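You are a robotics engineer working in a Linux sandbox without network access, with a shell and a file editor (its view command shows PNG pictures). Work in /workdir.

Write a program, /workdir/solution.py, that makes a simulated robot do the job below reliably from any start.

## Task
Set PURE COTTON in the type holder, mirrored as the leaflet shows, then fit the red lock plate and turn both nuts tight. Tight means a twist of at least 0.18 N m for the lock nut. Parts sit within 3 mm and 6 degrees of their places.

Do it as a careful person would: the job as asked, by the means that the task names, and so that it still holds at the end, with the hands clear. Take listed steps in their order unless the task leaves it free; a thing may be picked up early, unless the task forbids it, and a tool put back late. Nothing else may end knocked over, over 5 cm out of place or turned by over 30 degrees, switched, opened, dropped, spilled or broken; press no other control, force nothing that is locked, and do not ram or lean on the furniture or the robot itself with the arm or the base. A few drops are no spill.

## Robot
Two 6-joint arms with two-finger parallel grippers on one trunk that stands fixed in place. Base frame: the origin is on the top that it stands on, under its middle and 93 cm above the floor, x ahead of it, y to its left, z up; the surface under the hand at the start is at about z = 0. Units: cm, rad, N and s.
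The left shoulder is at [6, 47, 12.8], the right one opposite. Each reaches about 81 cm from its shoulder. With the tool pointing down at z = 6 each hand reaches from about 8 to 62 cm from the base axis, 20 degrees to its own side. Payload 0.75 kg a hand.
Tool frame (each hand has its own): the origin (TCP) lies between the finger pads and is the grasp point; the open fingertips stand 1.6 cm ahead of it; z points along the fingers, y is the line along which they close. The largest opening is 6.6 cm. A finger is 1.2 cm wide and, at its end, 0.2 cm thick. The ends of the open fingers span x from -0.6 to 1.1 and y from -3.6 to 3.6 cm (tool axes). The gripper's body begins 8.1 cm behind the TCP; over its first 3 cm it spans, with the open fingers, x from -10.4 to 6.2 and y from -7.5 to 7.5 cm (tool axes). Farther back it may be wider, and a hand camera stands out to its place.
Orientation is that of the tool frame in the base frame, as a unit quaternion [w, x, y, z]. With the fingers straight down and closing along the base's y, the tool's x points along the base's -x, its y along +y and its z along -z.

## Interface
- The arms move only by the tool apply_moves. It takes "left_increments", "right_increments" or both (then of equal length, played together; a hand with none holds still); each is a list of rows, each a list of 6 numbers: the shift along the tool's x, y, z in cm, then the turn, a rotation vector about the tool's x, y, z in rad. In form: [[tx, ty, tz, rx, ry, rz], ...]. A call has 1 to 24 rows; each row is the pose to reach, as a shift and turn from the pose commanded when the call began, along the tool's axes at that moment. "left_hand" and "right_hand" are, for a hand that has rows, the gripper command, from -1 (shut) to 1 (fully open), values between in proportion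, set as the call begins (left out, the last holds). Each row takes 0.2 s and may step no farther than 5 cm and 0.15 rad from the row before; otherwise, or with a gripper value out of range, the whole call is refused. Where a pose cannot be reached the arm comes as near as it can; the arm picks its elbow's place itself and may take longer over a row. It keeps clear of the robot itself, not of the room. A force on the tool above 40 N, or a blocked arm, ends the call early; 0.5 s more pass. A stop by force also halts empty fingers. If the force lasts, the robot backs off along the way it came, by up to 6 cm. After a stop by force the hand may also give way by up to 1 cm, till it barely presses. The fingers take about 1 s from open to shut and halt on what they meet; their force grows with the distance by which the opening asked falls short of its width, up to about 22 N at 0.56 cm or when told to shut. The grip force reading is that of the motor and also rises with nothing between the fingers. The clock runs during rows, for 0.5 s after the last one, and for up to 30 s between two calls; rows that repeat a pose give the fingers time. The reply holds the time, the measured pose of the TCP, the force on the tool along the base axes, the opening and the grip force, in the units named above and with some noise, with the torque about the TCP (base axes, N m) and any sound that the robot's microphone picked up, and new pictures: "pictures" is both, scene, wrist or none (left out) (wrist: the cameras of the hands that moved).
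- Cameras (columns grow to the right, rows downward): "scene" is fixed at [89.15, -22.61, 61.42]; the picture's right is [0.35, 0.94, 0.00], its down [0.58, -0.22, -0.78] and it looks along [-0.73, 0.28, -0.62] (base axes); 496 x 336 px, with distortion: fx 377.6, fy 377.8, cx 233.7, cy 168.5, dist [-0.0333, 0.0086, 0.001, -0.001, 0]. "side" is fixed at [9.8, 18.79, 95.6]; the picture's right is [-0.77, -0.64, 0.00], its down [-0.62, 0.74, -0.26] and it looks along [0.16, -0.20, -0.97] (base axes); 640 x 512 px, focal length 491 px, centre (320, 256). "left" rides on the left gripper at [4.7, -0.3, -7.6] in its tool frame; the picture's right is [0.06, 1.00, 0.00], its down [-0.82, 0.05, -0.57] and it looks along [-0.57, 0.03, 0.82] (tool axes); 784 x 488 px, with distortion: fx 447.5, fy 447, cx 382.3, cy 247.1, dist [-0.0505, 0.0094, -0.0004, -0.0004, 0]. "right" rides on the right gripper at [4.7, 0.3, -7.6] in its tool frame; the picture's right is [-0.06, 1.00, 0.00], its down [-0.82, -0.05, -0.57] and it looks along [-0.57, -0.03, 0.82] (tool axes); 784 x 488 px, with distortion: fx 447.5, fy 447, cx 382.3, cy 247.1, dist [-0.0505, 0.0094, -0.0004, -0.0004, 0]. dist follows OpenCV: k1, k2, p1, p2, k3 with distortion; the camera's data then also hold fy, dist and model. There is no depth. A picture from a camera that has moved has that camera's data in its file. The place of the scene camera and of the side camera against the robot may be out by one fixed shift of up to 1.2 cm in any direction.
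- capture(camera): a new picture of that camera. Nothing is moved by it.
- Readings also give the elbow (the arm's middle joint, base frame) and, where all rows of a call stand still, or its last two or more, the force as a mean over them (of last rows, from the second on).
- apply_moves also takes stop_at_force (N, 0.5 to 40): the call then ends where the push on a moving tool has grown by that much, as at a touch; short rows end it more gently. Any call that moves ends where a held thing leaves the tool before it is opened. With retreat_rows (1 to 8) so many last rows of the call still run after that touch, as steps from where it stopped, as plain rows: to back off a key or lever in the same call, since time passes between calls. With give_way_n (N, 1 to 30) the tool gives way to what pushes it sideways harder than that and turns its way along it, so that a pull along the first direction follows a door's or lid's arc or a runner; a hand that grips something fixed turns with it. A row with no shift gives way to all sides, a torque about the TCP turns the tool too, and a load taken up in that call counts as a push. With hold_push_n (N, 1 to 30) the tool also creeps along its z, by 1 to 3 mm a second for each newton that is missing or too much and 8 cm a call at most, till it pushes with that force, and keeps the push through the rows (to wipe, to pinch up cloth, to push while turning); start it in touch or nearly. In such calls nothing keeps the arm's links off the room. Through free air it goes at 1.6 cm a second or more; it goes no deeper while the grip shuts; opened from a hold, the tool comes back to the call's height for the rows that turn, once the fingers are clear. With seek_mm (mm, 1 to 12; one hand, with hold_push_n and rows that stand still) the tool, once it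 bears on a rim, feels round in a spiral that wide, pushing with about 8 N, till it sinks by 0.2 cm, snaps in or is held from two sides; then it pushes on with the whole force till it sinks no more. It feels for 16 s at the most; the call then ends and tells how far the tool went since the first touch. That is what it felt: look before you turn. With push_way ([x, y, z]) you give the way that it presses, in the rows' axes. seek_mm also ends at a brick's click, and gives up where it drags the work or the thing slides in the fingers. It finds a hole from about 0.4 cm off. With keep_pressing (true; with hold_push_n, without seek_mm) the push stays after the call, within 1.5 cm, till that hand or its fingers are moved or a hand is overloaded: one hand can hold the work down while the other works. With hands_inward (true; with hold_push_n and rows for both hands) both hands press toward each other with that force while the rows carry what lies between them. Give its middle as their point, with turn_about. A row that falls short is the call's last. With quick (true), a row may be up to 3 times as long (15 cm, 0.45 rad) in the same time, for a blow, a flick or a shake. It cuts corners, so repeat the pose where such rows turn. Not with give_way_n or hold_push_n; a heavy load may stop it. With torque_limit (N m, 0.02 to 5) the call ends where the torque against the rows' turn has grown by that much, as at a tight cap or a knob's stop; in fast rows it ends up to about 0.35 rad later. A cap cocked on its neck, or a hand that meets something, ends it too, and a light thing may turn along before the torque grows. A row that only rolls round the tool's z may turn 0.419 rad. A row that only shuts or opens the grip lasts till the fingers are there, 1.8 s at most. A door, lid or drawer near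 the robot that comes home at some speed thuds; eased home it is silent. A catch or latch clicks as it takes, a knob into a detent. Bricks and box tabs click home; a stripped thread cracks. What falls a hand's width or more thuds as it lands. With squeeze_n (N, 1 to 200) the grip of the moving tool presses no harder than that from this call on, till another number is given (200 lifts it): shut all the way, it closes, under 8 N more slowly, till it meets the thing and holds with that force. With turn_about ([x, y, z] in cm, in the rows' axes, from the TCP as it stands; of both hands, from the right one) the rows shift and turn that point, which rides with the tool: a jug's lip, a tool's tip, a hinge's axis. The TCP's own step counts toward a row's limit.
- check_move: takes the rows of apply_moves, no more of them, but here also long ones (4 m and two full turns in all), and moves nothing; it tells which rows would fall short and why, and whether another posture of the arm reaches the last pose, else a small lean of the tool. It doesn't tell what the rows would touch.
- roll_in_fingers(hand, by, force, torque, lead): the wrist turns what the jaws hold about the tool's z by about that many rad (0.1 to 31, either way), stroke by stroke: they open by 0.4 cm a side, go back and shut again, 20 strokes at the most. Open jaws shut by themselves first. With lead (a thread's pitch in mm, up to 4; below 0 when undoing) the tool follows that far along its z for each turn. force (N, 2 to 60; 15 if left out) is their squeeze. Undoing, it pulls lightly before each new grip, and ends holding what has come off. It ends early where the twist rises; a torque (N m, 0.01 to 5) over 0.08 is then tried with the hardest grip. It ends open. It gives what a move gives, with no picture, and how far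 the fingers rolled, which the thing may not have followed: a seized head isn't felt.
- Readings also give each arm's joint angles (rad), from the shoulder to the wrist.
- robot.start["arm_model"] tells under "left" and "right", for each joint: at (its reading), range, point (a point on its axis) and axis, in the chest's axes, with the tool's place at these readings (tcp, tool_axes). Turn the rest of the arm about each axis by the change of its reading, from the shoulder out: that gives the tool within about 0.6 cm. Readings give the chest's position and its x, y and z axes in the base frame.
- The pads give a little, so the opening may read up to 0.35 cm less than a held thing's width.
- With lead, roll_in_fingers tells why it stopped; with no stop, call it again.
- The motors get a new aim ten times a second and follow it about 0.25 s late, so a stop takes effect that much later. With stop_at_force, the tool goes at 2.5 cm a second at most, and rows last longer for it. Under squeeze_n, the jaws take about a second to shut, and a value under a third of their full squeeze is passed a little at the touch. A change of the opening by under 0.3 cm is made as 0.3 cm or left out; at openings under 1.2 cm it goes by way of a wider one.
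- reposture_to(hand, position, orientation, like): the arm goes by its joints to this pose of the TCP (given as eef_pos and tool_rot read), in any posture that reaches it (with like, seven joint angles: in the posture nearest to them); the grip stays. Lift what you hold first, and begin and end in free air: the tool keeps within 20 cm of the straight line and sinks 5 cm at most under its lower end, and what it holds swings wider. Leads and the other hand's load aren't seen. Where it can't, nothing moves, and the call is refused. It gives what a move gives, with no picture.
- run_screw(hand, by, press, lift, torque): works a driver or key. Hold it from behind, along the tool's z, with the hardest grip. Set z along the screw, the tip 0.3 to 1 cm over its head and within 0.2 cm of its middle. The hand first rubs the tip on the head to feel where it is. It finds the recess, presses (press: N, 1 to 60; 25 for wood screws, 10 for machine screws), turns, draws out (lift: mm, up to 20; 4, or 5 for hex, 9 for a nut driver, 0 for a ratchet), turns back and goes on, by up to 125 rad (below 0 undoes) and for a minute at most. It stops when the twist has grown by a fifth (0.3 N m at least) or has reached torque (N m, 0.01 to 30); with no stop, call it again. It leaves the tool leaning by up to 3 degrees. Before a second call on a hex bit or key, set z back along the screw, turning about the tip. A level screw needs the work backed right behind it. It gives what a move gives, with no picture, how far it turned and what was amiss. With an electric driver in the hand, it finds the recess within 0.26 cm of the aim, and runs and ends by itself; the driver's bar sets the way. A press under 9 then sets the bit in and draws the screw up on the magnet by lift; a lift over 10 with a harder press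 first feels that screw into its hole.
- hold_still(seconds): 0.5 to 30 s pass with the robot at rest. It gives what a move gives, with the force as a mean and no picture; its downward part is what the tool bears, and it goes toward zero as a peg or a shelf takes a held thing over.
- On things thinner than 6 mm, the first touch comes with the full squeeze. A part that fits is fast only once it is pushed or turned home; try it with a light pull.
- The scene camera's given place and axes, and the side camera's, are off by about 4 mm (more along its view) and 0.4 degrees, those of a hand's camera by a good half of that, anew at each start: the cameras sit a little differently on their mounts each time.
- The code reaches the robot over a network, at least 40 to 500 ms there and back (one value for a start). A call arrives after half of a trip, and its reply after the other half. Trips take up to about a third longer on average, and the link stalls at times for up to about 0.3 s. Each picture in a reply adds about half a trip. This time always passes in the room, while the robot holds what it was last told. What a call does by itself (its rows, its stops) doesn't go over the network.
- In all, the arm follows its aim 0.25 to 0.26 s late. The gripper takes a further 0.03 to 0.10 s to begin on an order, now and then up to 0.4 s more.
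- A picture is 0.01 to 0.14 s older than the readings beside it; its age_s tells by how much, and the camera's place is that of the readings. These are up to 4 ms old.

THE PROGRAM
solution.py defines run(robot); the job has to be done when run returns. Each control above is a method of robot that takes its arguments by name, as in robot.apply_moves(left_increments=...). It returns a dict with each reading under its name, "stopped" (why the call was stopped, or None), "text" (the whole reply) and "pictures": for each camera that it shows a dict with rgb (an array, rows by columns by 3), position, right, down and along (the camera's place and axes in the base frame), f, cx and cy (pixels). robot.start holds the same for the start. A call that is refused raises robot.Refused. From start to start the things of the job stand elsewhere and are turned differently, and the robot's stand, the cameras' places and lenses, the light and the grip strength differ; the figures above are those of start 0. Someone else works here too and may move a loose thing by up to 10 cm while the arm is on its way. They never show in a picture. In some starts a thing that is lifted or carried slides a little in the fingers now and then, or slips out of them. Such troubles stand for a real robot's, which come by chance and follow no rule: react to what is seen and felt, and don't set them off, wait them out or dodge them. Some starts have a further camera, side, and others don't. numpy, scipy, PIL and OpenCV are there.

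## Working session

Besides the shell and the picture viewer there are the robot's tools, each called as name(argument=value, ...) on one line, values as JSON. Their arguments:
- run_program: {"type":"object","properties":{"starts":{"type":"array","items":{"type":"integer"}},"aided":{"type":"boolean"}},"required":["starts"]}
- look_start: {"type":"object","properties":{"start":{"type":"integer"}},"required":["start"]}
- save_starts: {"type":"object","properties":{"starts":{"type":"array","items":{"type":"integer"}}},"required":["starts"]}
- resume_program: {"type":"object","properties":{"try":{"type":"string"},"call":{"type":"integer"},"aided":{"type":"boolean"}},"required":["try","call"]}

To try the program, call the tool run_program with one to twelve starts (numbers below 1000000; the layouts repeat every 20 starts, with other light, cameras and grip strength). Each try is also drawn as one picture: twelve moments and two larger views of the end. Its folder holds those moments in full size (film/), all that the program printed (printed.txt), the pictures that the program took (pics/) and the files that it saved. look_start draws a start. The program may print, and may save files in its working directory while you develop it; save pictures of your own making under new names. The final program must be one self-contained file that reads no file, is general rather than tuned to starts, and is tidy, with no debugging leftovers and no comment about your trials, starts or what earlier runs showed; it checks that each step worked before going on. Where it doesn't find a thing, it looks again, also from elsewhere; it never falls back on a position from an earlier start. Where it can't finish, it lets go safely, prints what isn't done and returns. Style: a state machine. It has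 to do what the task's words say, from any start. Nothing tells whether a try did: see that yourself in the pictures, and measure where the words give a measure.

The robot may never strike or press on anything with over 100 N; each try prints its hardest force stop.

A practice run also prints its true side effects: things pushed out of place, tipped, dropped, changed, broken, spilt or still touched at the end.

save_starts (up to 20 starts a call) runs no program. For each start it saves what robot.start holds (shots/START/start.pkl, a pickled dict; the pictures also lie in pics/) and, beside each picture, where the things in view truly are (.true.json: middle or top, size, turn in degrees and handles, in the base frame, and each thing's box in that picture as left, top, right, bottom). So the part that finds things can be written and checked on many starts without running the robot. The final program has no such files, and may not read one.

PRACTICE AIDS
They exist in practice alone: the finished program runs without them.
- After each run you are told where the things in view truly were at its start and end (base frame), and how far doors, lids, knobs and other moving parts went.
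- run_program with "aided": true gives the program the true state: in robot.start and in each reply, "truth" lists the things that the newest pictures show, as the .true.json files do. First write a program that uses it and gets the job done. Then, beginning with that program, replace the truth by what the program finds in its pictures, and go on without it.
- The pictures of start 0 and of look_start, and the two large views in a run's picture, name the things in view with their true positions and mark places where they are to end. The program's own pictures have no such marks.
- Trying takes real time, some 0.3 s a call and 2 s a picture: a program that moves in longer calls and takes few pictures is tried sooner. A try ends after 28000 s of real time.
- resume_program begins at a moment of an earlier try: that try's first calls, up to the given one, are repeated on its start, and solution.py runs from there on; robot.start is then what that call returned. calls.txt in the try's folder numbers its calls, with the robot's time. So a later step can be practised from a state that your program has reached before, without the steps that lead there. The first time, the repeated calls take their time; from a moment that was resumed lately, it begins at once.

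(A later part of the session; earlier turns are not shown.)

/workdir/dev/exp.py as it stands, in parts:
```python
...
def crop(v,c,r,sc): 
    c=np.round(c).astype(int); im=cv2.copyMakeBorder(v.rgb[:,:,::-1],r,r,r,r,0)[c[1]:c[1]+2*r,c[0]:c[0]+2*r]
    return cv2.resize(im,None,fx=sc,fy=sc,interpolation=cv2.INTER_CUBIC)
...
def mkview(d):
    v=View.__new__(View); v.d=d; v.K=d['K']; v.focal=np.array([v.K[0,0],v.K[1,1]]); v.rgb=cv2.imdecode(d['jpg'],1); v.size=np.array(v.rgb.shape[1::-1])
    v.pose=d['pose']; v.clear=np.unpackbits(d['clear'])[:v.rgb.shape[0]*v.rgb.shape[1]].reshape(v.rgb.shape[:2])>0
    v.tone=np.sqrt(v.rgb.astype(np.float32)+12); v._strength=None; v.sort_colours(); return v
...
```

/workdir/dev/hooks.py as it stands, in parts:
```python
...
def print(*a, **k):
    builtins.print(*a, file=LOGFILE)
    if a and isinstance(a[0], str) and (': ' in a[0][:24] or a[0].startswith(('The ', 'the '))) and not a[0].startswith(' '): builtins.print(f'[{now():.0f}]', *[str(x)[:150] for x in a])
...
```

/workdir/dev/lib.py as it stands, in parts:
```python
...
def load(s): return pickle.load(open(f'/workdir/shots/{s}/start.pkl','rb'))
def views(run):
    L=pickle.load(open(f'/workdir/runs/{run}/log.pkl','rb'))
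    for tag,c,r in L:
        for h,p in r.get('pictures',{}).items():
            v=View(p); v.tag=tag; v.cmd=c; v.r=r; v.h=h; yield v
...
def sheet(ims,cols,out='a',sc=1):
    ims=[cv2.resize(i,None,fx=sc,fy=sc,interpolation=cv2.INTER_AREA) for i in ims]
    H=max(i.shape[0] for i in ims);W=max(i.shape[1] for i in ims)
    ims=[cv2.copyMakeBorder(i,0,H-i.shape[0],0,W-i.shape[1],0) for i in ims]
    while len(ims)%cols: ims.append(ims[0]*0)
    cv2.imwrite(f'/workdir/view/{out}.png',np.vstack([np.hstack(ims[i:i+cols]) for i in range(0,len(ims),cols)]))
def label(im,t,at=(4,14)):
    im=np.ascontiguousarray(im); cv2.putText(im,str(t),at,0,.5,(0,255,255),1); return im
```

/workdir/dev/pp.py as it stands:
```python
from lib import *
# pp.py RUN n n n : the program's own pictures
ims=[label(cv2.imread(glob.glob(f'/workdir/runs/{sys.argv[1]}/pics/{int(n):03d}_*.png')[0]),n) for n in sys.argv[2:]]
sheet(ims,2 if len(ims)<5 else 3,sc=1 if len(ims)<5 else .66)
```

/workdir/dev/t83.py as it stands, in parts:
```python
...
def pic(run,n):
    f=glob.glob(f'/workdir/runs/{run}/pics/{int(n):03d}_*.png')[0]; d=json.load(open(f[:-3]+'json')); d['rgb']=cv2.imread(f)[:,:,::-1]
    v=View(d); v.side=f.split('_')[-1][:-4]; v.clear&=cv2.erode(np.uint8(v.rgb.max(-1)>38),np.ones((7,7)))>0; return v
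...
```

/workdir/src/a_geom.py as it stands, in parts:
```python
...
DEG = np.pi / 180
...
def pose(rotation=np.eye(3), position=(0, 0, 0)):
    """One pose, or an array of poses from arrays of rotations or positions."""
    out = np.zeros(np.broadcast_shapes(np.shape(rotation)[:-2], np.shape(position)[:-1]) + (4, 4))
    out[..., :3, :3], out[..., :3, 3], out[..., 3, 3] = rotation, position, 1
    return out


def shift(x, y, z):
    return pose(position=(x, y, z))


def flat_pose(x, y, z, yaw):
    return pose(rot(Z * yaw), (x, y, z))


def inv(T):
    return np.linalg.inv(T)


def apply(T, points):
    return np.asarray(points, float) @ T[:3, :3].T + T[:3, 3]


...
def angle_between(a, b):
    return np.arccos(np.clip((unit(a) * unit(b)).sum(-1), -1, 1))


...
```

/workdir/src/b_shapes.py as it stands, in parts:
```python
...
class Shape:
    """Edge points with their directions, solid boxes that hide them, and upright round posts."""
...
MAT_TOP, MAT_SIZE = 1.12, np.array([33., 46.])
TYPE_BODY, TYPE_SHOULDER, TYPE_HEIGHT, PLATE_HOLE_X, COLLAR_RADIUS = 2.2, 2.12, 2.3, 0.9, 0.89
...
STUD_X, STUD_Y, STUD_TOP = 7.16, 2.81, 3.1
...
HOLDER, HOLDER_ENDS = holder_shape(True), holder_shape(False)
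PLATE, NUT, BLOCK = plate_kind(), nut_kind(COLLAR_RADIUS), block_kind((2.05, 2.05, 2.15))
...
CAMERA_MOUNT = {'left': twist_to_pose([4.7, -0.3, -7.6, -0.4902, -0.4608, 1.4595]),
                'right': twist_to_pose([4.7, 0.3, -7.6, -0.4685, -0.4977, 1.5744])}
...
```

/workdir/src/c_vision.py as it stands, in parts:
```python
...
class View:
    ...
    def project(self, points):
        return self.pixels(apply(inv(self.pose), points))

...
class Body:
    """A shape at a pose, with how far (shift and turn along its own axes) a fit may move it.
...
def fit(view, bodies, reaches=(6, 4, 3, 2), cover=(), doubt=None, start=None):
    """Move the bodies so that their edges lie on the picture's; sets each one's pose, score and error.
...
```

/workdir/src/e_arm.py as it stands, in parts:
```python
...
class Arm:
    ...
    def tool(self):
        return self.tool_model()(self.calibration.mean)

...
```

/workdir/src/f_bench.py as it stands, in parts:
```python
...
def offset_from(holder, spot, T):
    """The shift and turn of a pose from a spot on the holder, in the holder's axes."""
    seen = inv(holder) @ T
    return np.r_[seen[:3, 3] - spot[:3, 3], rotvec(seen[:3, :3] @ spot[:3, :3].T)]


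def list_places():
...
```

```bash
cd /workdir/dev; cat exp.py lib.py | head -90; ls ../runs/*/views.pkl | wc -l; ls ../runs/*/views.pkl | tail -70 | cut -d/ -f3 | tr '\n' ' '
```

```text
import sys; sys.path.insert(0,'/workdir/dev')
from lib import *
DOWN=np.diag([-1.,1,-1])
def toolR(yaw=0,pitch=0): return rot(Z*yaw*DEG)@DOWN@rot(Y*pitch*DEG)
class Rec:
    """logs every call"""
    def __init__(s,robot): s._r=robot; s.log=[]; s.start=robot.start; s.Refused=robot.Refused; s.tag=''; s.truth={}; s.note(robot.start)
    def note(s,r):
        if r.get('truth'): s.last_truth=r['truth']
    def __getattr__(s,n):
        f=getattr(s._r,n)
        def g(**k):
            r=f(**k); s.note(r); s.log.append((s.tag,n,k,{a:b for a,b in r.items() if a!='pictures'})); return r
        return g
class E:
    def __init__(s,robot,cal=None):
        s.robot=Rec(robot); s.link=Link(s.robot); s.cal=Calibration(); s.views=[]
        if cal: s.cal.mean,s.cal.covariance=pickle.load(open(cal,'rb'))
        s.arms={h:Arm(h,s.link,s.cal) for h in('left','right')}
        s.things=robot.start.get('truth')
        if not cal:
            for h,a in s.arms.items(): print('mount',h,a.calibrate_mount(robot.start['pictures'][h]))
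            t=s.find('holder')[0]; s.cal.put_holder(flat_pose(*t['centre'][:2],0,t['yaw']*DEG),1.)
    def find(s,n): return [t for t in s.things if n in t['name']]
    def look(s,a,tag=''):
        v=a.look(); v.tag=tag; v.gap=a.gap; v.mount=a.mount(); v.tool=a.tool; v.q=a.read_joints(); v.cmd=a.command; v.readp=a.read_pose()
        s.views.append({k:x for k,x in v.__dict__.items() if k not in('tone','camera_model','_strength')}); s.views[-1]['truth']=s.robot.last_truth
        return v
    def see_holder(s,a,tag='cal',cover=(),v=None):
        v=v or s.look(a,tag); cal=s.cal
        predict=lambda m: inv(cal.holder(m))@v.camera_model(m)
        sp=cal.spread(predict); b=Body(HOLDER,cal.holder()); d=norm(v.pose[:3,3]-b.pose[:3,3])
        reach=int(np.clip(2.5*v.focal[0]*np.hypot(sp[:2].max()/d,sp[3:5].max()),9,66)); n=int(2.5*sp[5]/(1.5*DEG))
        best=(0,None,None)
        for g in camera_guesses(v,[b],reach,np.arange(-n,n+1)*1.5*DEG,4,cover):
            c,info=fit(v,[b],sp*2,(10,7,5,3,2,2) if reach>25 else (5,3,2,2),g,cover)
            if b.score>best[0]: best=(b.score,c,info)
        ok=best[0]>.6 and cal.update(predict,inv(b.pose)@best[1],best[2],cal.PLAY)
        print(tag,a.side,'reach',reach,n,'score %.2f'%best[0],ok,'miss',pose_to_twist(inv(v.pose)@best[1])*[1,1,1,57,57,57],'holder',cal.mean[24:]*[1,1,57.3])
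        s.views[-1]['fitted']=best[1]; s.views[-1]['holder']=b.pose
        return best
    def aim(s,a,p,R,dist,row=110):
        ray=a.mount()[:3,:3]@unit(np.array([0,(row-247)/447,1]))
        return pose(R,np.array(p)-R@(a.mount()[:3,3]+ray*dist))
    def park(s,a): a.move(pose(toolR(0),[24,30 if a.side=='left' else -30,20]))
    def calibrate(s,a):
        H=s.cal.holder()[:3,3]; base=np.degrees(np.arctan2(*(H-a.kinematics.shoulder)[1::-1]))
        for yaw,pitch,roll,d in((0,10,0,24),(-70,0,12,20),(-140,15,0,22),(-30,25,-15,19),(70,0,-12,19),(140,15,0,22)):
            R=toolR(base+yaw,pitch)@rot(X*roll*DEG); T=s.aim(a,H+Z,R,d)
            if not a.can_reach(T): print('skip',yaw); continue
            a.move(T); s.see_holder(a)
    def save(s):
        pickle.dump(s.views,open('views.pkl','wb')); pickle.dump(s.robot.log,open('calls.pkl','wb')); pickle.dump((s.cal.mean,s.cal.covariance),open('cal.pkl','wb'))
def loadviews(run):
    out=[]
    for d in pickle.load(open(f'/workdir/runs/{run}/views.pkl','rb')):
        v=View.__new__(View); v.__dict__.update(d); v.tone=np.sqrt(v.rgb.astype(np.float32)+12); v._strength=None; out.append(v)
    return out
def rect(v,T,xs,ys,axes=(0,1)):
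    g=np.zeros((len(ys),len(xs),3)); g[...,axes[0]]=xs[None]; g[...,axes[1]]=ys[:,None]
    return v.sample(v.rgb,v.project(apply(T,g)))
def truth(s):
    import json
    return json.load(open(f'/workdir/shots/{s%20}/pics/000_scene.true.json'))['things']
def crop(v,c,r,sc): 
    c=np.round(c).astype(int); im=cv2.copyMakeBorder(v.rgb[:,:,::-1],r,r,r,r,0)[c[1]:c[1]+2*r,c[0]:c[0]+2*r]
    return cv2.resize(im,None,fx=sc,fy=sc,interpolation=cv2.INTER_CUBIC)
def kind(n): return TYPES['diamond'] if 'diamond' in n else TYPES[n[7].upper()] if 'type' in n else PLATE if 'plate' in n else NUT
def grip_pose(flip,pitch,h): return shift(0,0,h+.53*abs(np.sin(pitch*DEG)))@pose(toolR(180*flip,pitch))@shift(*-TIP)
def st(a,tag,target=None,r=None):
    T=a.tool; s=f"{tag} t={a.link.reading['time']:.1f} F={a.read('contact_force')} gap={a.gap} gf={a.read('grip_force')} lag={(a.read_pose()[:3,3]-a.command[:3,3])}"
    if target is not None: s+=f" err={T[:3,3]-target[:3,3]} {rotvec(T[:3,:3]@target[:3,:3].T)/DEG}"
    print(s,a.link.reading.get('stopped') or '')
def refine(v,k,T,spread,reach=24,cover=()):
    b=Body(k.shape,T,spread); best=None
    for g in camera_guesses(v,[b],reach,keep=3,cover=cover):
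        M=v.pose@inv(g)@T; bb=Body(k.shape,pose(T[:3,:3],np.r_[M[:2,3],T[2,3]]),spread); fit(v,[bb],None,(6,4,3,2),cover=cover)
        if best is None or bb.score>best.score: best=bb
    return best
def mkview(d):
    v=View.__new__(View); v.d=d; v.K=d['K']; v.focal=np.array([v.K[0,0],v.K[1,1]]); v.rgb=cv2.imdecode(d['jpg'],1); v.size=np.array(v.rgb.shape[1::-1])
    v.pose=d['pose']; v.clear=np.unpackbits(d['clear'])[:v.rgb.shape[0]*v.rgb.shape[1]].reshape(v.rgb.shape[:2])>0
    v.tone=np.sqrt(v.rgb.astype(np.float32)+12); v._strength=None; v.sort_colours(); return v
def rundata(run):
    import glob
    return pickle.load(open(sorted(glob.glob(f'/workdir/runs/{run}'))[0]+'/views.pkl','rb'))
class Lazy:
    def __init__(s,D): s.D=D; s.c={}
    def __len__(s): return len(s.D)
    def __getitem__(s,i):
92
020_start108 020_start109 020_start111 020_start114 020_start117 020_start118 021_start121 021_start123 022_start121 022_start123 023_start120 023_start124 024_start126 024_start127 024_start128 024_start129 024_start131 024_start134 025_start122 025_start125 025_start130 025_start132 025_start133 025_start135 025_start136 025_start137 025_start138 025_start139 025_start141 025_start143 026_start139 026_start159 027_start102 027_start110 030_start144 030_start145 030_start146 030_start147 030_start148 030_start149 031_start160 031_start161 031_start162 031_start163 031_start164 031_start165 031_start166 031_start167 031_start168 031_start179 032_start150 032_start151 032_start152 032_start163 033_start153 033_start154 033_start163 034_start169 034_start170 034_start171 034_start172 034_start173 034_start174 034_start175 034_start176 034_start177 034_start178 045_start224 045_start244 045_start264 
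```

```bash
cd /workdir/dev; cat > t85.py <<'EOF'
from t83 import *
# last sights of the plate: crop round the holes
out=[]
for f in sorted(glob.glob('/workdir/runs/0[234]*/views.pkl')):
    D=pickle.load(open(f,'rb'))
    for i,d in enumerate(D[:-1]):
        if d['state']=='set_part' and d['load'] and d['load'][0]=='lock plate' and 'seen_load' in d and 'seen_holder' in d:
            d['run']=f.split('/')[-2]; d['next']=D[i+1]['state']; d['i']=i; out.append(d)
pickle.dump(out,open('/tmp/plates.pkl','wb')); print(len(out),sum(d['next']=='release' for d in out))
EOF
python3 t85.py; cat > t86.py <<'EOF'
from t83 import *
D=pickle.load(open('/tmp/plates.pkl','rb')); ims=[]; spot=list_places()[12].spot
for d in [d for d in D if d['next']=='release'][-47:]:
    v=mkview(d); P=d['tool']@d['seen_load']; h=offset_from(d['seen_holder'],spot,P)
    cs=[crop(v,v.project(apply(P,(PLATE_HOLE_X,s*STUD_Y,.9))),32,1.5) for s in(1,-1)]
    ims.append(label(np.hstack(cs),f"{d['run'][1:3]}_{d['run'][9:]} {h[2]:.2f}"))
v=pic('047_start249',525); ims.append(label(cv2.resize(v.rgb[:,:,::-1],(192,96)),'249'))
sheet(ims,8)
EOF
python3 t86.py
```

```text
211 59
```

View /workdir/view/a.png

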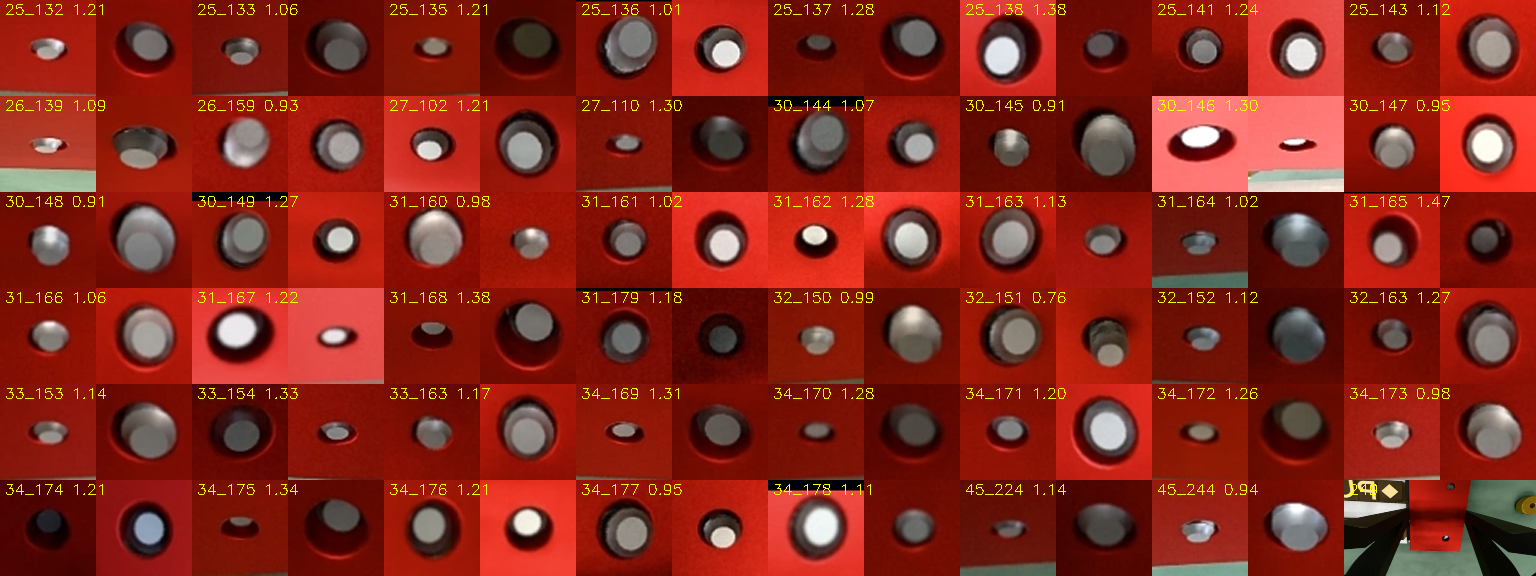

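```bash
cd /workdir/dev; python3 pp.py 047_start249 518 520 525 530; python3 t83.py >/dev/null 2>&1; python3 pp.py 047_start249 518 520 525 530; python3 t83.py; cp ../view/a.png ../view/b.png; python3 pp.py 047_start249 518 520 525 530; sed -n '512,532p' ../runs/047_start249/calls.txt
```

```text
518 tip [33.51 -5.91  8.14] plate 0.91 in tool [ 0.19 -0.06  2.02] holder 0.72 529 [ 1.08  0.12  0.51  1.24 -2.32 -3.11] plate off [-0.02  0.01  4.84  0.51  2.51  0.18]
520 tip [33.56 -6.14  6.15] plate 0.92 in tool [ 0.2  -0.06  2.02] holder 0.73 352 [ 0.86  0.07  0.22 -0.36 -1.24 -3.  ] plate off [ 0.27 -0.01  3.26  1.61  1.58 -0.29]
525 tip [33.64 -6.12  4.66] plate 0.91 in tool [ 0.21 -0.07  2.01] holder 0.70 281 [ 0.92 -0.01  0.39  0.75 -1.23 -2.87] plate off [0.15 0.19 1.61 0.64 1.01 0.07]
512 944.7 s apply_moves
513 946.2 s apply_moves
514 949.1 s apply_moves
515 949.3 s capture
516 952.5 s apply_moves
517 952.6 s capture
518 955.4 s apply_moves
519 955.5 s capture
520 958.1 s apply_moves
521 958.2 s capture
522 960.4 s apply_moves
523 960.5 s capture
524 965.0 s apply_moves
525 965.1 s capture
526 970.9 s apply_moves
527 972.1 s apply_moves
528 972.3 s capture
529 981.7 s apply_moves
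530 981.8 s capture
531 985.7 s apply_moves
532 985.8 s capture
```

View /workdir/view/a.png

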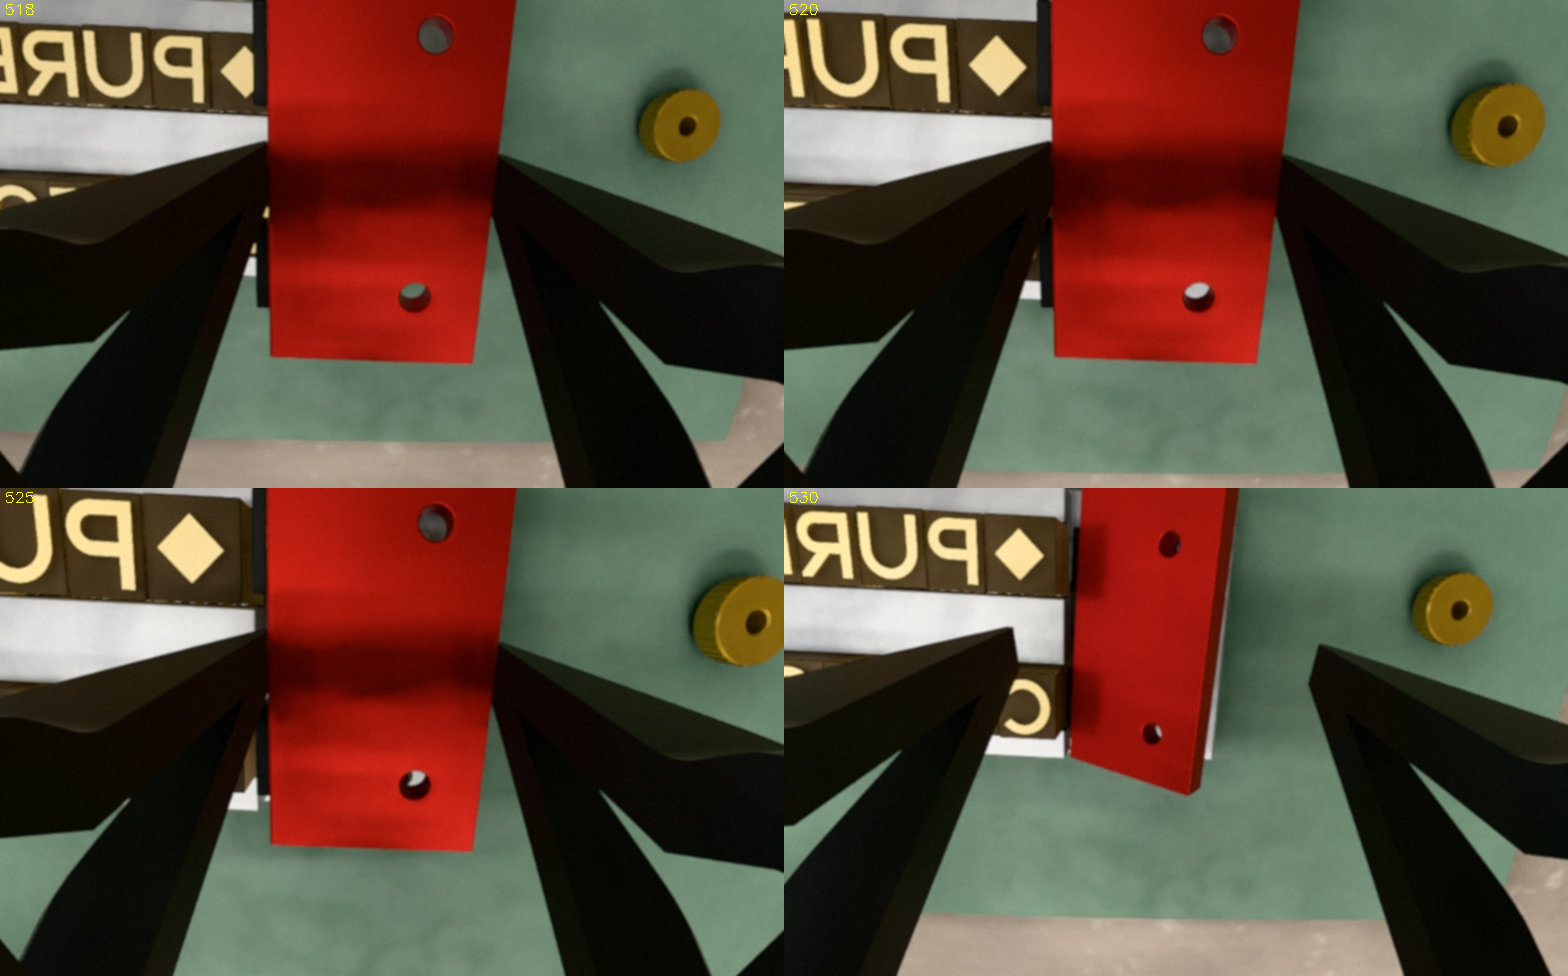

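```bash
cd /workdir/dev; cat > t87.py <<'EOF'
from t83 import *
D=pickle.load(open('/tmp/plates.pkl','rb')); spot=list_places()[12].spot
def tips(v,P,r=0.185,outer=False):
    out=[]
    for s in(1,-1):
        S=Shape(rings=[(np.array([PLATE_HOLE_X,s*STUD_Y,0.]),r,20)])
        best=None
        for z in(0.6,0.8,1.0,1.2,1.4):
            b=Body(S,P@shift(0,0,z),(.05,.05,.08,0,0,0)); fit(v,[b],(4,2,2))
            if best is None or b.score>best.score: best=b
        out.append((best.score,*(inv(P)@best.pose)[:3,3]))
    return np.array(out)
def both(v,P,r=0.185):
    S=Shape(rings=[(np.array([PLATE_HOLE_X,s*STUD_Y,0.]),r,20) for s in(1,-1)]); bs=[]
    for z in(0.7,0.9,1.1,1.3):
        b=Body(S,P@shift(0,0,z),(.05,.05,.1,0.01,0,0.01)); fit(v,[b],(4,3,2,2)); bs.append(b)
    b=max(bs,key=lambda b:b.score); return b.score,(inv(P)@b.pose)[:3,3]
if __name__=='__main__':
  v=pic('047_start249',525); tool=v.pose@inv(CAMERA_MOUNT[v.side]); H=flat_pose(34,1.2,MAT_TOP,-91*DEG)
  R=np.c_[tool[:3,1],np.cross(Z,tool[:3,1]),Z]; R=R if R[:,0]@H[:3,0]>0 else R*(-1,-1,1)
  b=Body(PLATE.shape,pose(R,apply(tool,(.21,-.07,2.01))),[.3,.3,.3,.1,.1,.05]); fit(v,[b],(12,7,4,2,2)); print('249',b.score,both(v,b.pose),tips(v,b.pose))
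  for r in(.16,.18,.2,.22):
    pos=[both(mkview(d),d['tool']@d['seen_load'],r)[0] for d in D if d['next']=='release']; print(r,np.percentile(pos,(0,5,25,50,100)))
  rows=[]
  for d in D:
    v=mkview(d); P=d['tool']@d['seen_load']; h=offset_from(d['seen_holder'],spot,P); s,o=both(v,P); rows.append((d['next']=='release',h[2],s,*o,d['run'],d['i']))
  for r in sorted(rows,key=lambda r:r[2]):
    if r[0] or r[2]>.4 or r[1]<2.6: print(int(r[0]),np.round(r[1:6],2),r[6:])
EOF
python3 t87.py
```

```text
249 0.9110024468088759 (0.5041932504238278, array([-0. ,  0. ,  0.9])) [[ 0.55  0.01  0.02  0.81]
 [ 0.61 -0.01  0.02  1.38]]
0.16 [0.4  0.41 0.46 0.5  0.66]
0.18 [0.47 0.49 0.57 0.6  0.74]
0.2 [0.57 0.65 0.75 0.85 1.  ]
0.22 [0.52 0.6  0.66 0.73 0.97]
0 [ 5.49  0.4   0.01 -0.01  1.31] ('025_start137', 122)
0 [ 2.94  0.4   0.   -0.    1.32] ('023_start120', 111)
0 [2.98 0.4  0.   0.   0.68] ('031_start163', 108)
0 [3.26 0.41 0.03 0.01 1.28] ('024_start128', 155)
0 [ 3.01  0.41 -0.01 -0.01  1.32] ('030_start145', 25)
0 [ 5.35  0.41  0.   -0.02  1.25] ('034_start173', 97)
0 [5.68 0.41 0.   0.   0.71] ('025_start143', 105)
0 [ 2.84  0.41 -0.01 -0.    0.9 ] ('032_start151', 29)
0 [5.63 0.41 0.   0.   1.31] ('030_start145', 24)
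0 [ 5.39  0.41 -0.01 -0.01  0.62] ('032_start150', 25)
0 [ 3.49  0.42 -0.   -0.03  0.72] ('034_start169', 110)
0 [ 3.04  0.42  0.01 -0.02  1.25] ('034_start173', 98)
0 [5.1  0.42 0.03 0.01 1.34] ('030_start144', 48)
0 [ 5.51  0.42 -0.01 -0.05  1.13] ('034_start176', 91)
0 [ 3.33  0.43 -0.02  0.04  0.62] ('030_start144', 49)
0 [ 5.32  0.43 -0.03  0.02  0.69] ('033_start154', 27)
0 [ 5.49  0.43 -0.   -0.02  1.22] ('027_start110', 24)
0 [ 2.75  0.43  0.01 -0.01  1.09] ('031_start164', 116)
0 [ 3.17  0.43  0.   -0.01  1.3 ] ('031_start168', 223)
0 [ 3.08  0.44 -0.01  0.02  1.23] ('033_start154', 28)
0 [ 5.81  0.44  0.01 -0.02  1.37] ('031_start179', 103)
0 [ 5.48  0.44 -0.   -0.01  1.08] ('031_start164', 115)
0 [ 2.84  0.44 -0.02  0.01  1.26] ('025_start138', 103)
0 [ 3.41  0.44 -0.02  0.05  1.14] ('030_start147', 25)
0 [ 3.02  0.44  0.01 -0.02  1.32] ('030_start148', 26)
0 [2.79 0.45 0.   0.04 0.64] ('034_start176', 92)
0 [ 2.94  0.45 -0.    0.01  0.71] ('025_start137', 118)
0 [ 3.03  0.45  0.   -0.02  1.24] ('032_start150', 26)
0 [5.35 0.45 0.01 0.01 1.31] ('031_start165', 94)
0 [ 3.03  0.45 -0.   -0.    1.07] ('027_start110', 25)
0 [ 3.17  0.45 -0.    0.01  0.69] ('025_start122', 86)
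0 [ 4.97  0.46 -0.   -0.05  0.66] ('034_start174', 110)
0 [ 3.05  0.46 -0.01  0.    0.71] ('025_start143', 106)
0 [5.26 0.46 0.01 0.   1.34] ('025_start136', 105)
0 [ 3.15  0.46 -0.    0.01  1.3 ] ('026_start159', 28)
0 [ 3.01  0.46  0.   -0.01  1.1 ] ('045_start244', 115)
0 [ 3.4   0.46 -0.   -0.    1.34] ('023_start124', 120)
0 [ 3.25  0.46  0.   -0.    0.72] ('034_start171', 131)
0 [ 3.33  0.46 -0.   -0.    0.72] ('031_start166', 111)
0 [ 3.56  0.46 -0.02 -0.02  1.33] ('030_start149', 26)
0 [ 3.06  0.46  0.01 -0.01  1.09] ('024_start131', 129)
0 [ 5.7   0.46 -0.01 -0.01  1.3 ] ('031_start160', 112)
0 [3.17 0.47 0.   0.01 0.73] ('031_start162', 90)
0 [ 3.46  0.47 -0.   -0.03  0.89] ('025_start136', 106)
0 [ 5.51  0.47 -0.02  0.01  0.7 ] ('031_start162', 89)
0 [ 3.41  0.47 -0.    0.01  1.3 ] ('024_start134', 115)
0 [ 3.46  0.47  0.   -0.03  1.35] ('025_start125', 96)
0 [ 3.09  0.47  0.   -0.01  1.3 ] ('025_start137', 123)
0 [ 5.24  0.47  0.01 -0.01  1.08] ('026_start159', 27)
0 [ 2.56  0.47 -0.01 -0.03  0.69] ('031_start165', 95)
0 [ 3.22  0.48 -0.01 -0.04  0.65] ('031_start179', 104)
0 [2.82 0.48 0.01 0.01 0.71] ('025_start137', 116)
0 [5.3  0.48 0.01 0.01 1.09] ('024_start126', 131)
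0 [ 2.82  0.48  0.01 -0.    1.32] ('034_start178', 100)
0 [ 3.2   0.48 -0.02  0.02  1.31] ('034_start174', 111)
0 [5.59 0.48 0.   0.02 0.63] ('024_start128', 154)
0 [ 3.52  0.48  0.   -0.02  1.23] ('025_start137', 114)
0 [ 5.6   0.49 -0.01 -0.01  1.08] ('045_start244', 114)
1 [ 1.26  0.49 -0.03  0.    0.76] ('034_start172', 110)
0 [ 5.39  0.49  0.   -0.02  1.36] ('025_start125', 95)
0 [ 3.33  0.5   0.   -0.04  0.63] ('031_start161', 96)
0 [ 0.06  0.51 -0.02  0.02  0.76] ('032_start150', 27)
0 [ 2.89  0.52  0.   -0.02  1.11] ('031_start160', 113)
0 [3.01 0.52 0.   0.   1.09] ('024_start126', 132)
0 [ 0.06  0.52 -0.03  0.01  0.71] ('030_start148', 27)
1 [ 1.22  0.52 -0.01  0.01  0.88] ('031_start167', 107)
0 [3.34 0.52 0.01 0.   0.76] ('026_start139', 27)
0 [5.27 0.53 0.01 0.01 0.77] ('026_start139', 26)
1 [1.11 0.53 0.01 0.02 1.06] ('034_start178', 101)
1 [ 1.21  0.53 -0.02  0.03  0.87] ('034_start176', 93)
1 [ 0.99  0.54 -0.   -0.    0.67] ('025_start122', 87)
0 [ 5.03  0.54 -0.02  0.01  1.31] ('024_start134', 114)
0 [ 5.41  0.54  0.   -0.01  1.34] ('031_start161', 95)
1 [ 1.14  0.55  0.01 -0.01  1.07] ('024_start126', 133)
0 [ 5.43  0.55 -0.   -0.04  0.62] ('025_start141', 96)
0 [ 0.12  0.55  0.02 -0.01  1.27] ('030_start145', 26)
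1 [ 1.28  0.55 -0.03 -0.    0.85] ('023_start124', 121)
1 [ 1.08  0.55 -0.03 -0.02  0.94] ('024_start131', 130)
1 [ 1.28  0.55 -0.02 -0.    0.89] ('034_start170', 85)
0 [ 3.08  0.56 -0.01 -0.05  0.63] ('025_start141', 97)
0 [ 2.73  0.56 -0.02 -0.    1.14] ('034_start177', 118)
1 [ 0.93  0.56  0.03 -0.01  1.32] ('026_start159', 29)
1 [1.07 0.56 0.03 0.03 1.31] ('030_start144', 51)
0 [0.16 0.56 0.   0.02 0.73] ('030_start149', 27)
1 [ 1.21  0.58 -0.02 -0.03  0.88] ('025_start135', 112)
1 [ 0.96  0.58 -0.01 -0.02  1.25] ('024_start129', 110)
1 [ 1.27  0.58 -0.02 -0.02  0.9 ] ('024_start128', 156)
0 [ 5.01  0.6  -0.01  0.02  1.27] ('034_start177', 117)
0 [ 0.65  0.6  -0.01  0.01  1.37] ('031_start161', 97)
1 [ 1.3   0.61 -0.03  0.    0.89] ('027_start110', 26)
1 [ 1.21  0.62 -0.03  0.02  0.77] ('025_start132', 99)
1 [ 0.91  0.62 -0.02 -0.01  1.29] ('030_start148', 28)
1 [ 1.12  0.62 -0.04  0.    0.95] ('025_start143', 107)
1 [1.39 0.62 0.02 0.   0.81] ('025_start125', 97)
0 [0.7  0.62 0.01 0.   1.09] ('031_start164', 117)
0 [ 0.51  0.63 -0.02  0.01  1.09] ('034_start173', 99)
1 [ 1.47  0.63 -0.03 -0.01  0.7 ] ('031_start165', 96)
1 [ 1.38  0.64 -0.03 -0.06  0.7 ] ('025_start138', 104)
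1 [ 0.95  0.64 -0.03 -0.    1.33] ('030_start147', 27)
1 [ 1.17  0.64 -0.02 -0.    1.11] ('033_start163', 26)
0 [ 5.58  0.64  0.01 -0.02  1.34] ('030_start147', 24)
1 [ 1.06  0.64 -0.01  0.    1.12] ('025_start133', 101)
1 [ 1.02  0.65 -0.04  0.01  1.06] ('031_start161', 98)
0 [ 0.88  0.65 -0.    0.01  0.87] ('045_start244', 116)
0 [ 0.15  0.65  0.   -0.    1.1 ] ('030_start144', 50)
1 [1.37 0.65 0.04 0.04 0.79] ('023_start120', 112)
1 [ 0.76  0.66  0.05 -0.    1.42] ('032_start151', 30)
1 [ 1.24  0.66 -0.05 -0.    1.03] ('025_start141', 98)
0 [1.14 0.66 0.01 0.01 0.97] ('045_start224', 104)
1 [ 1.38  0.66 -0.01 -0.01  0.71] ('031_start168', 224)
1 [ 1.06  0.66 -0.03 -0.01  1.06] ('031_start166', 112)
1 [ 1.13  0.67 -0.02  0.04  1.06] ('031_start163', 109)
1 [1.14 0.67 0.01 0.01 0.97] ('045_start224', 105)
1 [ 1.24  0.68 -0.02  0.    0.94] ('025_start130', 90)
1 [1.01 0.68 0.05 0.03 1.27] ('025_start136', 107)
1 [ 1.12  0.68 -0.01 -0.    1.08] ('032_start152', 29)
1 [ 1.3   0.68 -0.03  0.01  0.83] ('024_start127', 126)
1 [ 1.09  0.68  0.03 -0.01  1.1 ] ('026_start139', 28)
1 [ 1.28  0.69 -0.03 -0.02  0.75] ('025_start137', 124)
1 [ 1.14  0.69 -0.03  0.01  1.04] ('033_start153', 25)
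1 [ 1.2   0.69 -0.02 -0.01  0.88] ('034_start171', 132)
1 [1.27 0.69 0.04 0.04 1.07] ('030_start149', 28)
1 [ 1.27  0.69 -0.04  0.04  0.94] ('032_start163', 26)
1 [0.98 0.69 0.03 0.03 1.21] ('031_start160', 114)
1 [ 0.94  0.7  -0.   -0.01  1.07] ('045_start244', 117)
1 [ 1.21  0.7  -0.   -0.03  0.67] ('034_start174', 112)
1 [ 1.18  0.7   0.02 -0.02  1.02] ('031_start179', 105)
0 [ 1.46  0.71 -0.02  0.04  1.32] ('030_start147', 26)
1 [ 1.3   0.71  0.   -0.    0.8 ] ('030_start146', 33)
1 [ 0.91  0.72 -0.04 -0.    1.26] ('030_start145', 27)
1 [ 1.28  0.72  0.   -0.03  1.25] ('031_start162', 91)
1 [1.36 0.72 0.02 0.   0.88] ('022_start123', 105)
1 [1.21 0.73 0.03 0.01 1.06] ('027_start102', 27)
0 [0.05 0.74 0.   0.   1.3 ] ('030_start146', 32)
1 [ 0.99  0.74 -0.02 -0.03  1.19] ('032_start150', 28)
1 [ 1.34  0.75 -0.02 -0.02  0.72] ('034_start175', 102)
1 [ 1.31  0.76  0.   -0.01  0.87] ('034_start169', 111)
1 [ 0.95  0.76  0.04 -0.03  1.14] ('034_start177', 119)
1 [ 0.98  0.76 -0.02  0.01  1.12] ('034_start173', 100)
1 [ 1.29  0.76 -0.04  0.01  0.71] ('024_start134', 116)
1 [ 1.02  0.77 -0.01  0.    1.11] ('031_start164', 118)
1 [ 1.33  0.83  0.01 -0.01  0.92] ('033_start154', 29)
```

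```bash
cd /workdir/runs; cat 0[234]*/printed.txt | sed 's/^\[[0-9]*\] //; s/the \(left\|right\) \(hand\|arm\)/the hand/; s/the [A-Z] /the X /; s/the diamond /the X /' | cut -c1-90 | sort | uniq -c | sort -rn | head -50; ls -d 0[234]* | wc -l; grep -l "plate slipped" */printed.txt; grep -H "set_part.*slipped" */printed.txt
```

```text
     95 The type is set, the plate is fitted and both nuts are tight.
     46 recover: the hand was stopped: out of reach
     29 reach_nut: the nut is not on its stud
     15 pick: the X slipped out of the hand
     14 the lock nut does not sit in its place
     12 approach: the hand was stopped: out of reach
     11 set_part: the lock plate does not go in
     10    look #0 right t=7
      9 run_nut_down: the nut is not on its stud
      8 pick: the part was not gripped
      8 pick: the lock nut slipped out of the hand
      8 calibrate t=10 cpu=2 right
      8    look #1 right t=10
      7 set_part: the X slipped out of the hand
      7 find_holder t=4 cpu=1 right
      6 start_thread: the nut is not on its stud
      6 set_part: the lock nut has not gone in
      6 set_part: the lock nut does not go in
      6    look #4 right t=22
      6    look #2 right t=14
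      5 right_grip_force: 0.0
      5 left_grip_force: 0.1
      5 find_holder t=3 cpu=1 right
      5 chest axes: [[1.0, 0.0, 0.0], [0.0, 1.0, 0.0], [0.0, 0.0, 1.0]]
      4 set_part: the X has not gone in
      4 right_wrist_torque: [-0.01, 0.0, 0.03]
      4 right_tool_rot: [0.001, -0.157, 0.987, 0.019]
      4 right_joint angles: [0.255, -0.468, 0.0, 2.047, 0.038, 1.559, -0.061]
      4 right_finger_gap: 6.6
      4 right_elbow: [-2.0, -49.1, 42.31]
      4 right {'stopped': None, 'text': 'every row is in reach', 'every row is in reach': ''}
      4 inspect: the hand was stopped: out of reach
      4 chest position: [-0.01, -0.0, 12.81]
      4 Not done: the lock plate is not in its place; the lock nut is not in its place; the lock n
      4    look #9 right t=41
      4    look #5 right t=28
      4    look #3 right t=18
      4    look #3 right t=16
      4    look #2 right t=13
      4    look #14 left t=64
      4    look #10 right t=44
      3 the X does not sit in its place
      3 survey t=31 cpu=3 right
      3 survey t=28 cpu=3 right
      3 set_part: the X does not go in
      3 left_finger_gap: 6.6
      3 calibrate t=11 cpu=2 right
      3 begin_survey t=31 cpu=3 right
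      3 begin_survey t=28 cpu=3 right
      3    look #9 right t=37
127
035_start209/printed.txt
044_start222/printed.txt
023_start124/printed.txt:[466] set_part: the E slipped out of the right hand
035_start208/printed.txt:set_part: the R slipped out of the right hand
035_start209/printed.txt:set_part: the lock nut slipped out of the right hand
044_start222/printed.txt:set_part: the O slipped out of the left hand
044_start222/printed.txt:set_part: the lock plate slipped out of the left hand
044_start225/printed.txt:set_part: the T slipped out of the right hand
044_start236/printed.txt:set_part: the U slipped out of the right hand
046_start284/printed.txt:set_part: the lock nut slipped out of the right hand
047_start243/printed.txt:set_part: the diamond slipped out of the right hand
047_start251/printed.txt:set_part: the diamond slipped out of the left hand
```

```bash
cd /workdir/dev; cat misaim.py notypes.py seektest.py liftnut.py; sed -n 1,60p probe1.py
```

```text
_lp = list_places
def list_places():
    P = _lp()[-3:]; P[0].after = []; return P
_sight = Skills.sight
RNG = np.random.default_rng()
def _s(self):
    H = _sight(self); k = self.tries['pick']; self.tries['sight', k] += 1
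    if self.tries['sight', k] == 2:
        a = RNG.uniform(0, 7); o = RNG.uniform(0.15, 0.28) * np.array([np.cos(a), np.sin(a), 0]); print('      MISAIM', o)
        return H @ shift(*o)
    return H
Skills.sight = _s
def _reach(self):
    self.nut.tight = True; return self.choose
Job.reach_nut = _reach
hook(Arm, 'feel', lambda r, a: print('      FELT', now(), a.link.reading['stopped']))
_lp = list_places
def list_places():
    P = _lp()[-3:]; P[0].after = []; return P
_lp = list_places
def list_places():
    P = _lp()[-3:]; P[0].after = []; return P
def _set_part(self):
    arm, place, spot = self.arm, self.plan.place, self.plan.spot
    holder = self.bench.holder
    for n, (ax, ay, force, mm) in enumerate([(0, 0.22, 2, 4), (0.22, 0, 2, 4), (0, -0.22, 2, 4), (-0.22, 0, 2, 4), (0.2, 0.2, 4, 5), (-0.2, -0.2, 4, 5)]):
        def goal(x, z): return holder @ shift(x + ax, ay, z) @ spot @ inv(arm.load.pose)
        def offset(): return (inv(holder) @ arm.carried.pose)[:3, 3] - spot[:3, 3]
        print('TEST', ax, ay, force, mm)
        self.travel(goal(-4.5, place.entry + 3))
        holder = self.sight()
        self.steer(goal(0, place.entry + 1.1), (0.2, 0.2, 0.4), 2)
        self.steer(goal(0, place.entry + 0.3), (0.07, 0.06, 0.25), 4)
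        arm.nudge(goal(0, place.entry - 0.5), 0.4)
        print('TEST touch', offset() - Z * place.entry, arm.read('contact_force'), now())
        if offset()[2] > place.entry - 0.25:
            before = arm.command
            st = arm.play([arm.command] * 3, hold_push_n=force, seek_mm=mm, push_way=(-arm.tool[2, :3]).tolist())
            print('TEST seek', st, offset() - Z * place.entry, arm.read('contact_force'), now())
            arm.command = arm.kinematics.forward(arm.angles)
        holder = self.sight()
        T = {t['name']: t for t in LOG['truth']}
        print('TEST end', offset() - Z * place.entry, [(T[k]['centre'], T[k]['yaw'], T[k].get('tilt')) for k in ('type holder', 'lock plate') if k in T])
        for _ in range(2): arm.lift(Z * 1.2)
        arm.lift(Z * 2)
    return None
Job.set_part = _set_part
Job.put_down = lambda s: None
_lp = list_places
def list_places():
    P = _lp()[-3:]; P[0].after = []; return P
_rnd = Job.run_nut_down
def run_nut_down(j, **k):
    if not j.tries[('stroke', j.nut)] and j.may(('lifted', j.nut), 1):
        j.grip_nut(j.stroke[0]); r = np.random.RandomState(int(now() * 100)); a = r.uniform(0, 6.28); d = r.uniform(0.3, 0.7)
        j.arm.lift(Z * 1.2); j.arm.lift(np.array([d * np.cos(a), d * np.sin(a), 0])); j.arm.grip(4.8); print('      LIFTED', a, d); j.arm.lift(Z * 1.)
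    return _rnd(j, **k)
Job.run_nut_down = run_nut_down

def run(robot):
    print(robot.start['text'])
    for side in ('left','right'):
        r=robot.check_move(**{side+'_increments':[[0,0,0,0,0,0],[0,0,-4,0,0,0]]})
        print(side, r if not isinstance(r,dict) else {k:v for k,v in r.items() if k!='pictures'})
```

```bash
cd /workdir/dev; cat > t88.py <<'EOF'
from t83 import *
import collections
R=collections.defaultdict(list); P=list_places()
TIPS=Shape(rings=[(np.array([STUD_X,s*STUD_Y,STUD_TOP]),.205,20) for s in(1,-1)])
for f in sorted(glob.glob('/workdir/runs/0[234]*/views.pkl')):
    for d in pickle.load(open(f,'rb')):
        if d['state']!='check_holder' or 'seen_holder' not in d or len(d['places'])<15: continue
        v=mkview(d); H=d['seen_holder']; fl=[(k,P[k].kind,s) for k,(n,s,filled) in enumerate(d['places']) if filled]
        if angle_between(v.pose[:3,3]-H[:3,3],Z)>30*DEG: continue
        B=[Body(kind.shape,H@s,(.2,.05,.01,.002,.002,.02)) for k,kind,s in fl]
        hb=Body(HOLDER,H); tb=Body(TIPS,H,(.2,.1,.01,0,0,0))
        fit(v,B,(4,3,2,2),[hb])
        for (k,kind,s),b in zip(fl,B):
            if b.score>.6 and b.count>40: R[k,kind.name,len(fl)>12].append(offset_from(H,s,b.pose)[:2])
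        if len(fl)==12:
            fit(v,[tb],(4,3,2,2))
            if tb.score>.5 and tb.count>35: R[20,'tips',False].append((inv(H)@tb.pose)[:2,3])
for k in sorted(R): v=np.array(R[k]); print(k,len(v),np.median(v,0).round(3),np.percentile(v[:,0],(5,25,75,95)).round(3))
EOF
python3 t88.py
```

```text
(0, 'diamond', False) 101 [0.01 0.  ] [-0.02 -0.    0.02  0.04]
(0, 'diamond', True) 83 [ 0.01 -0.01] [-0.02 -0.    0.02  0.04]
(1, 'E', False) 113 [0.   0.01] [-0.03 -0.01  0.01  0.03]
(1, 'E', True) 96 [-0.  0.] [-0.03 -0.02  0.01  0.04]
(2, 'R', False) 126 [ 0. -0.] [-0.02 -0.01  0.01  0.04]
(2, 'R', True) 102 [ 0.01 -0.01] [-0.03 -0.    0.02  0.04]
(3, 'U', False) 121 [-0.02  0.02] [-0.04 -0.02 -0.01  0.01]
(3, 'U', True) 112 [-0.01  0.02] [-0.04 -0.02 -0.    0.01]
(4, 'P', False) 122 [-0.02  0.02] [-0.05 -0.03 -0.01  0.  ]
(4, 'P', True) 112 [-0.02  0.  ] [-0.06 -0.04 -0.01  0.01]
(5, 'diamond', False) 123 [0.   0.01] [-0.05 -0.02  0.02  0.08]
(5, 'diamond', True) 112 [0.01 0.  ] [-0.04 -0.02  0.04  0.1 ]
(6, 'N', False) 108 [-0.    0.01] [-0.03 -0.01  0.01  0.03]
(6, 'N', True) 74 [0.01 0.01] [-0.01 -0.    0.02  0.04]
(7, 'O', False) 118 [0.02 0.01] [0.   0.01 0.03 0.06]
(7, 'O', True) 89 [0.03 0.01] [0.01 0.02 0.05 0.07]
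(8, 'T', False) 128 [ 0.01 -0.01] [-0.01  0.01  0.03  0.06]
(8, 'T', True) 112 [0.03 0.  ] [0.   0.02 0.04 0.06]
(9, 'T', False) 129 [ 0. -0.] [-0.01 -0.01  0.01  0.05]
(9, 'T', True) 112 [ 0.02 -0.  ] [-0.01  0.01  0.03  0.04]
(10, 'O', False) 123 [ 0.07 -0.01] [0.04 0.05 0.08 0.1 ]
(10, 'O', True) 112 [0.07 0.01] [0.03 0.06 0.08 0.1 ]
(11, 'C', False) 116 [ 0.15 -0.  ] [0.09 0.13 0.16 0.2 ]
(11, 'C', True) 109 [ 0.14 -0.01] [0.09 0.12 0.15 0.19]
(12, 'lock plate', True) 112 [-0.01 -0.  ] [-0.05 -0.03  0.01  0.03]
(13, 'lock nut', True) 75 [-0.01 -0.01] [-0.04 -0.02  0.    0.02]
(14, 'lock nut', True) 64 [-0.03 -0.01] [-0.05 -0.04 -0.01 -0.  ]
(20, 'tips', False) 69 [ 0.01 -0.01] [-0.02 -0.01  0.03  0.04]
```

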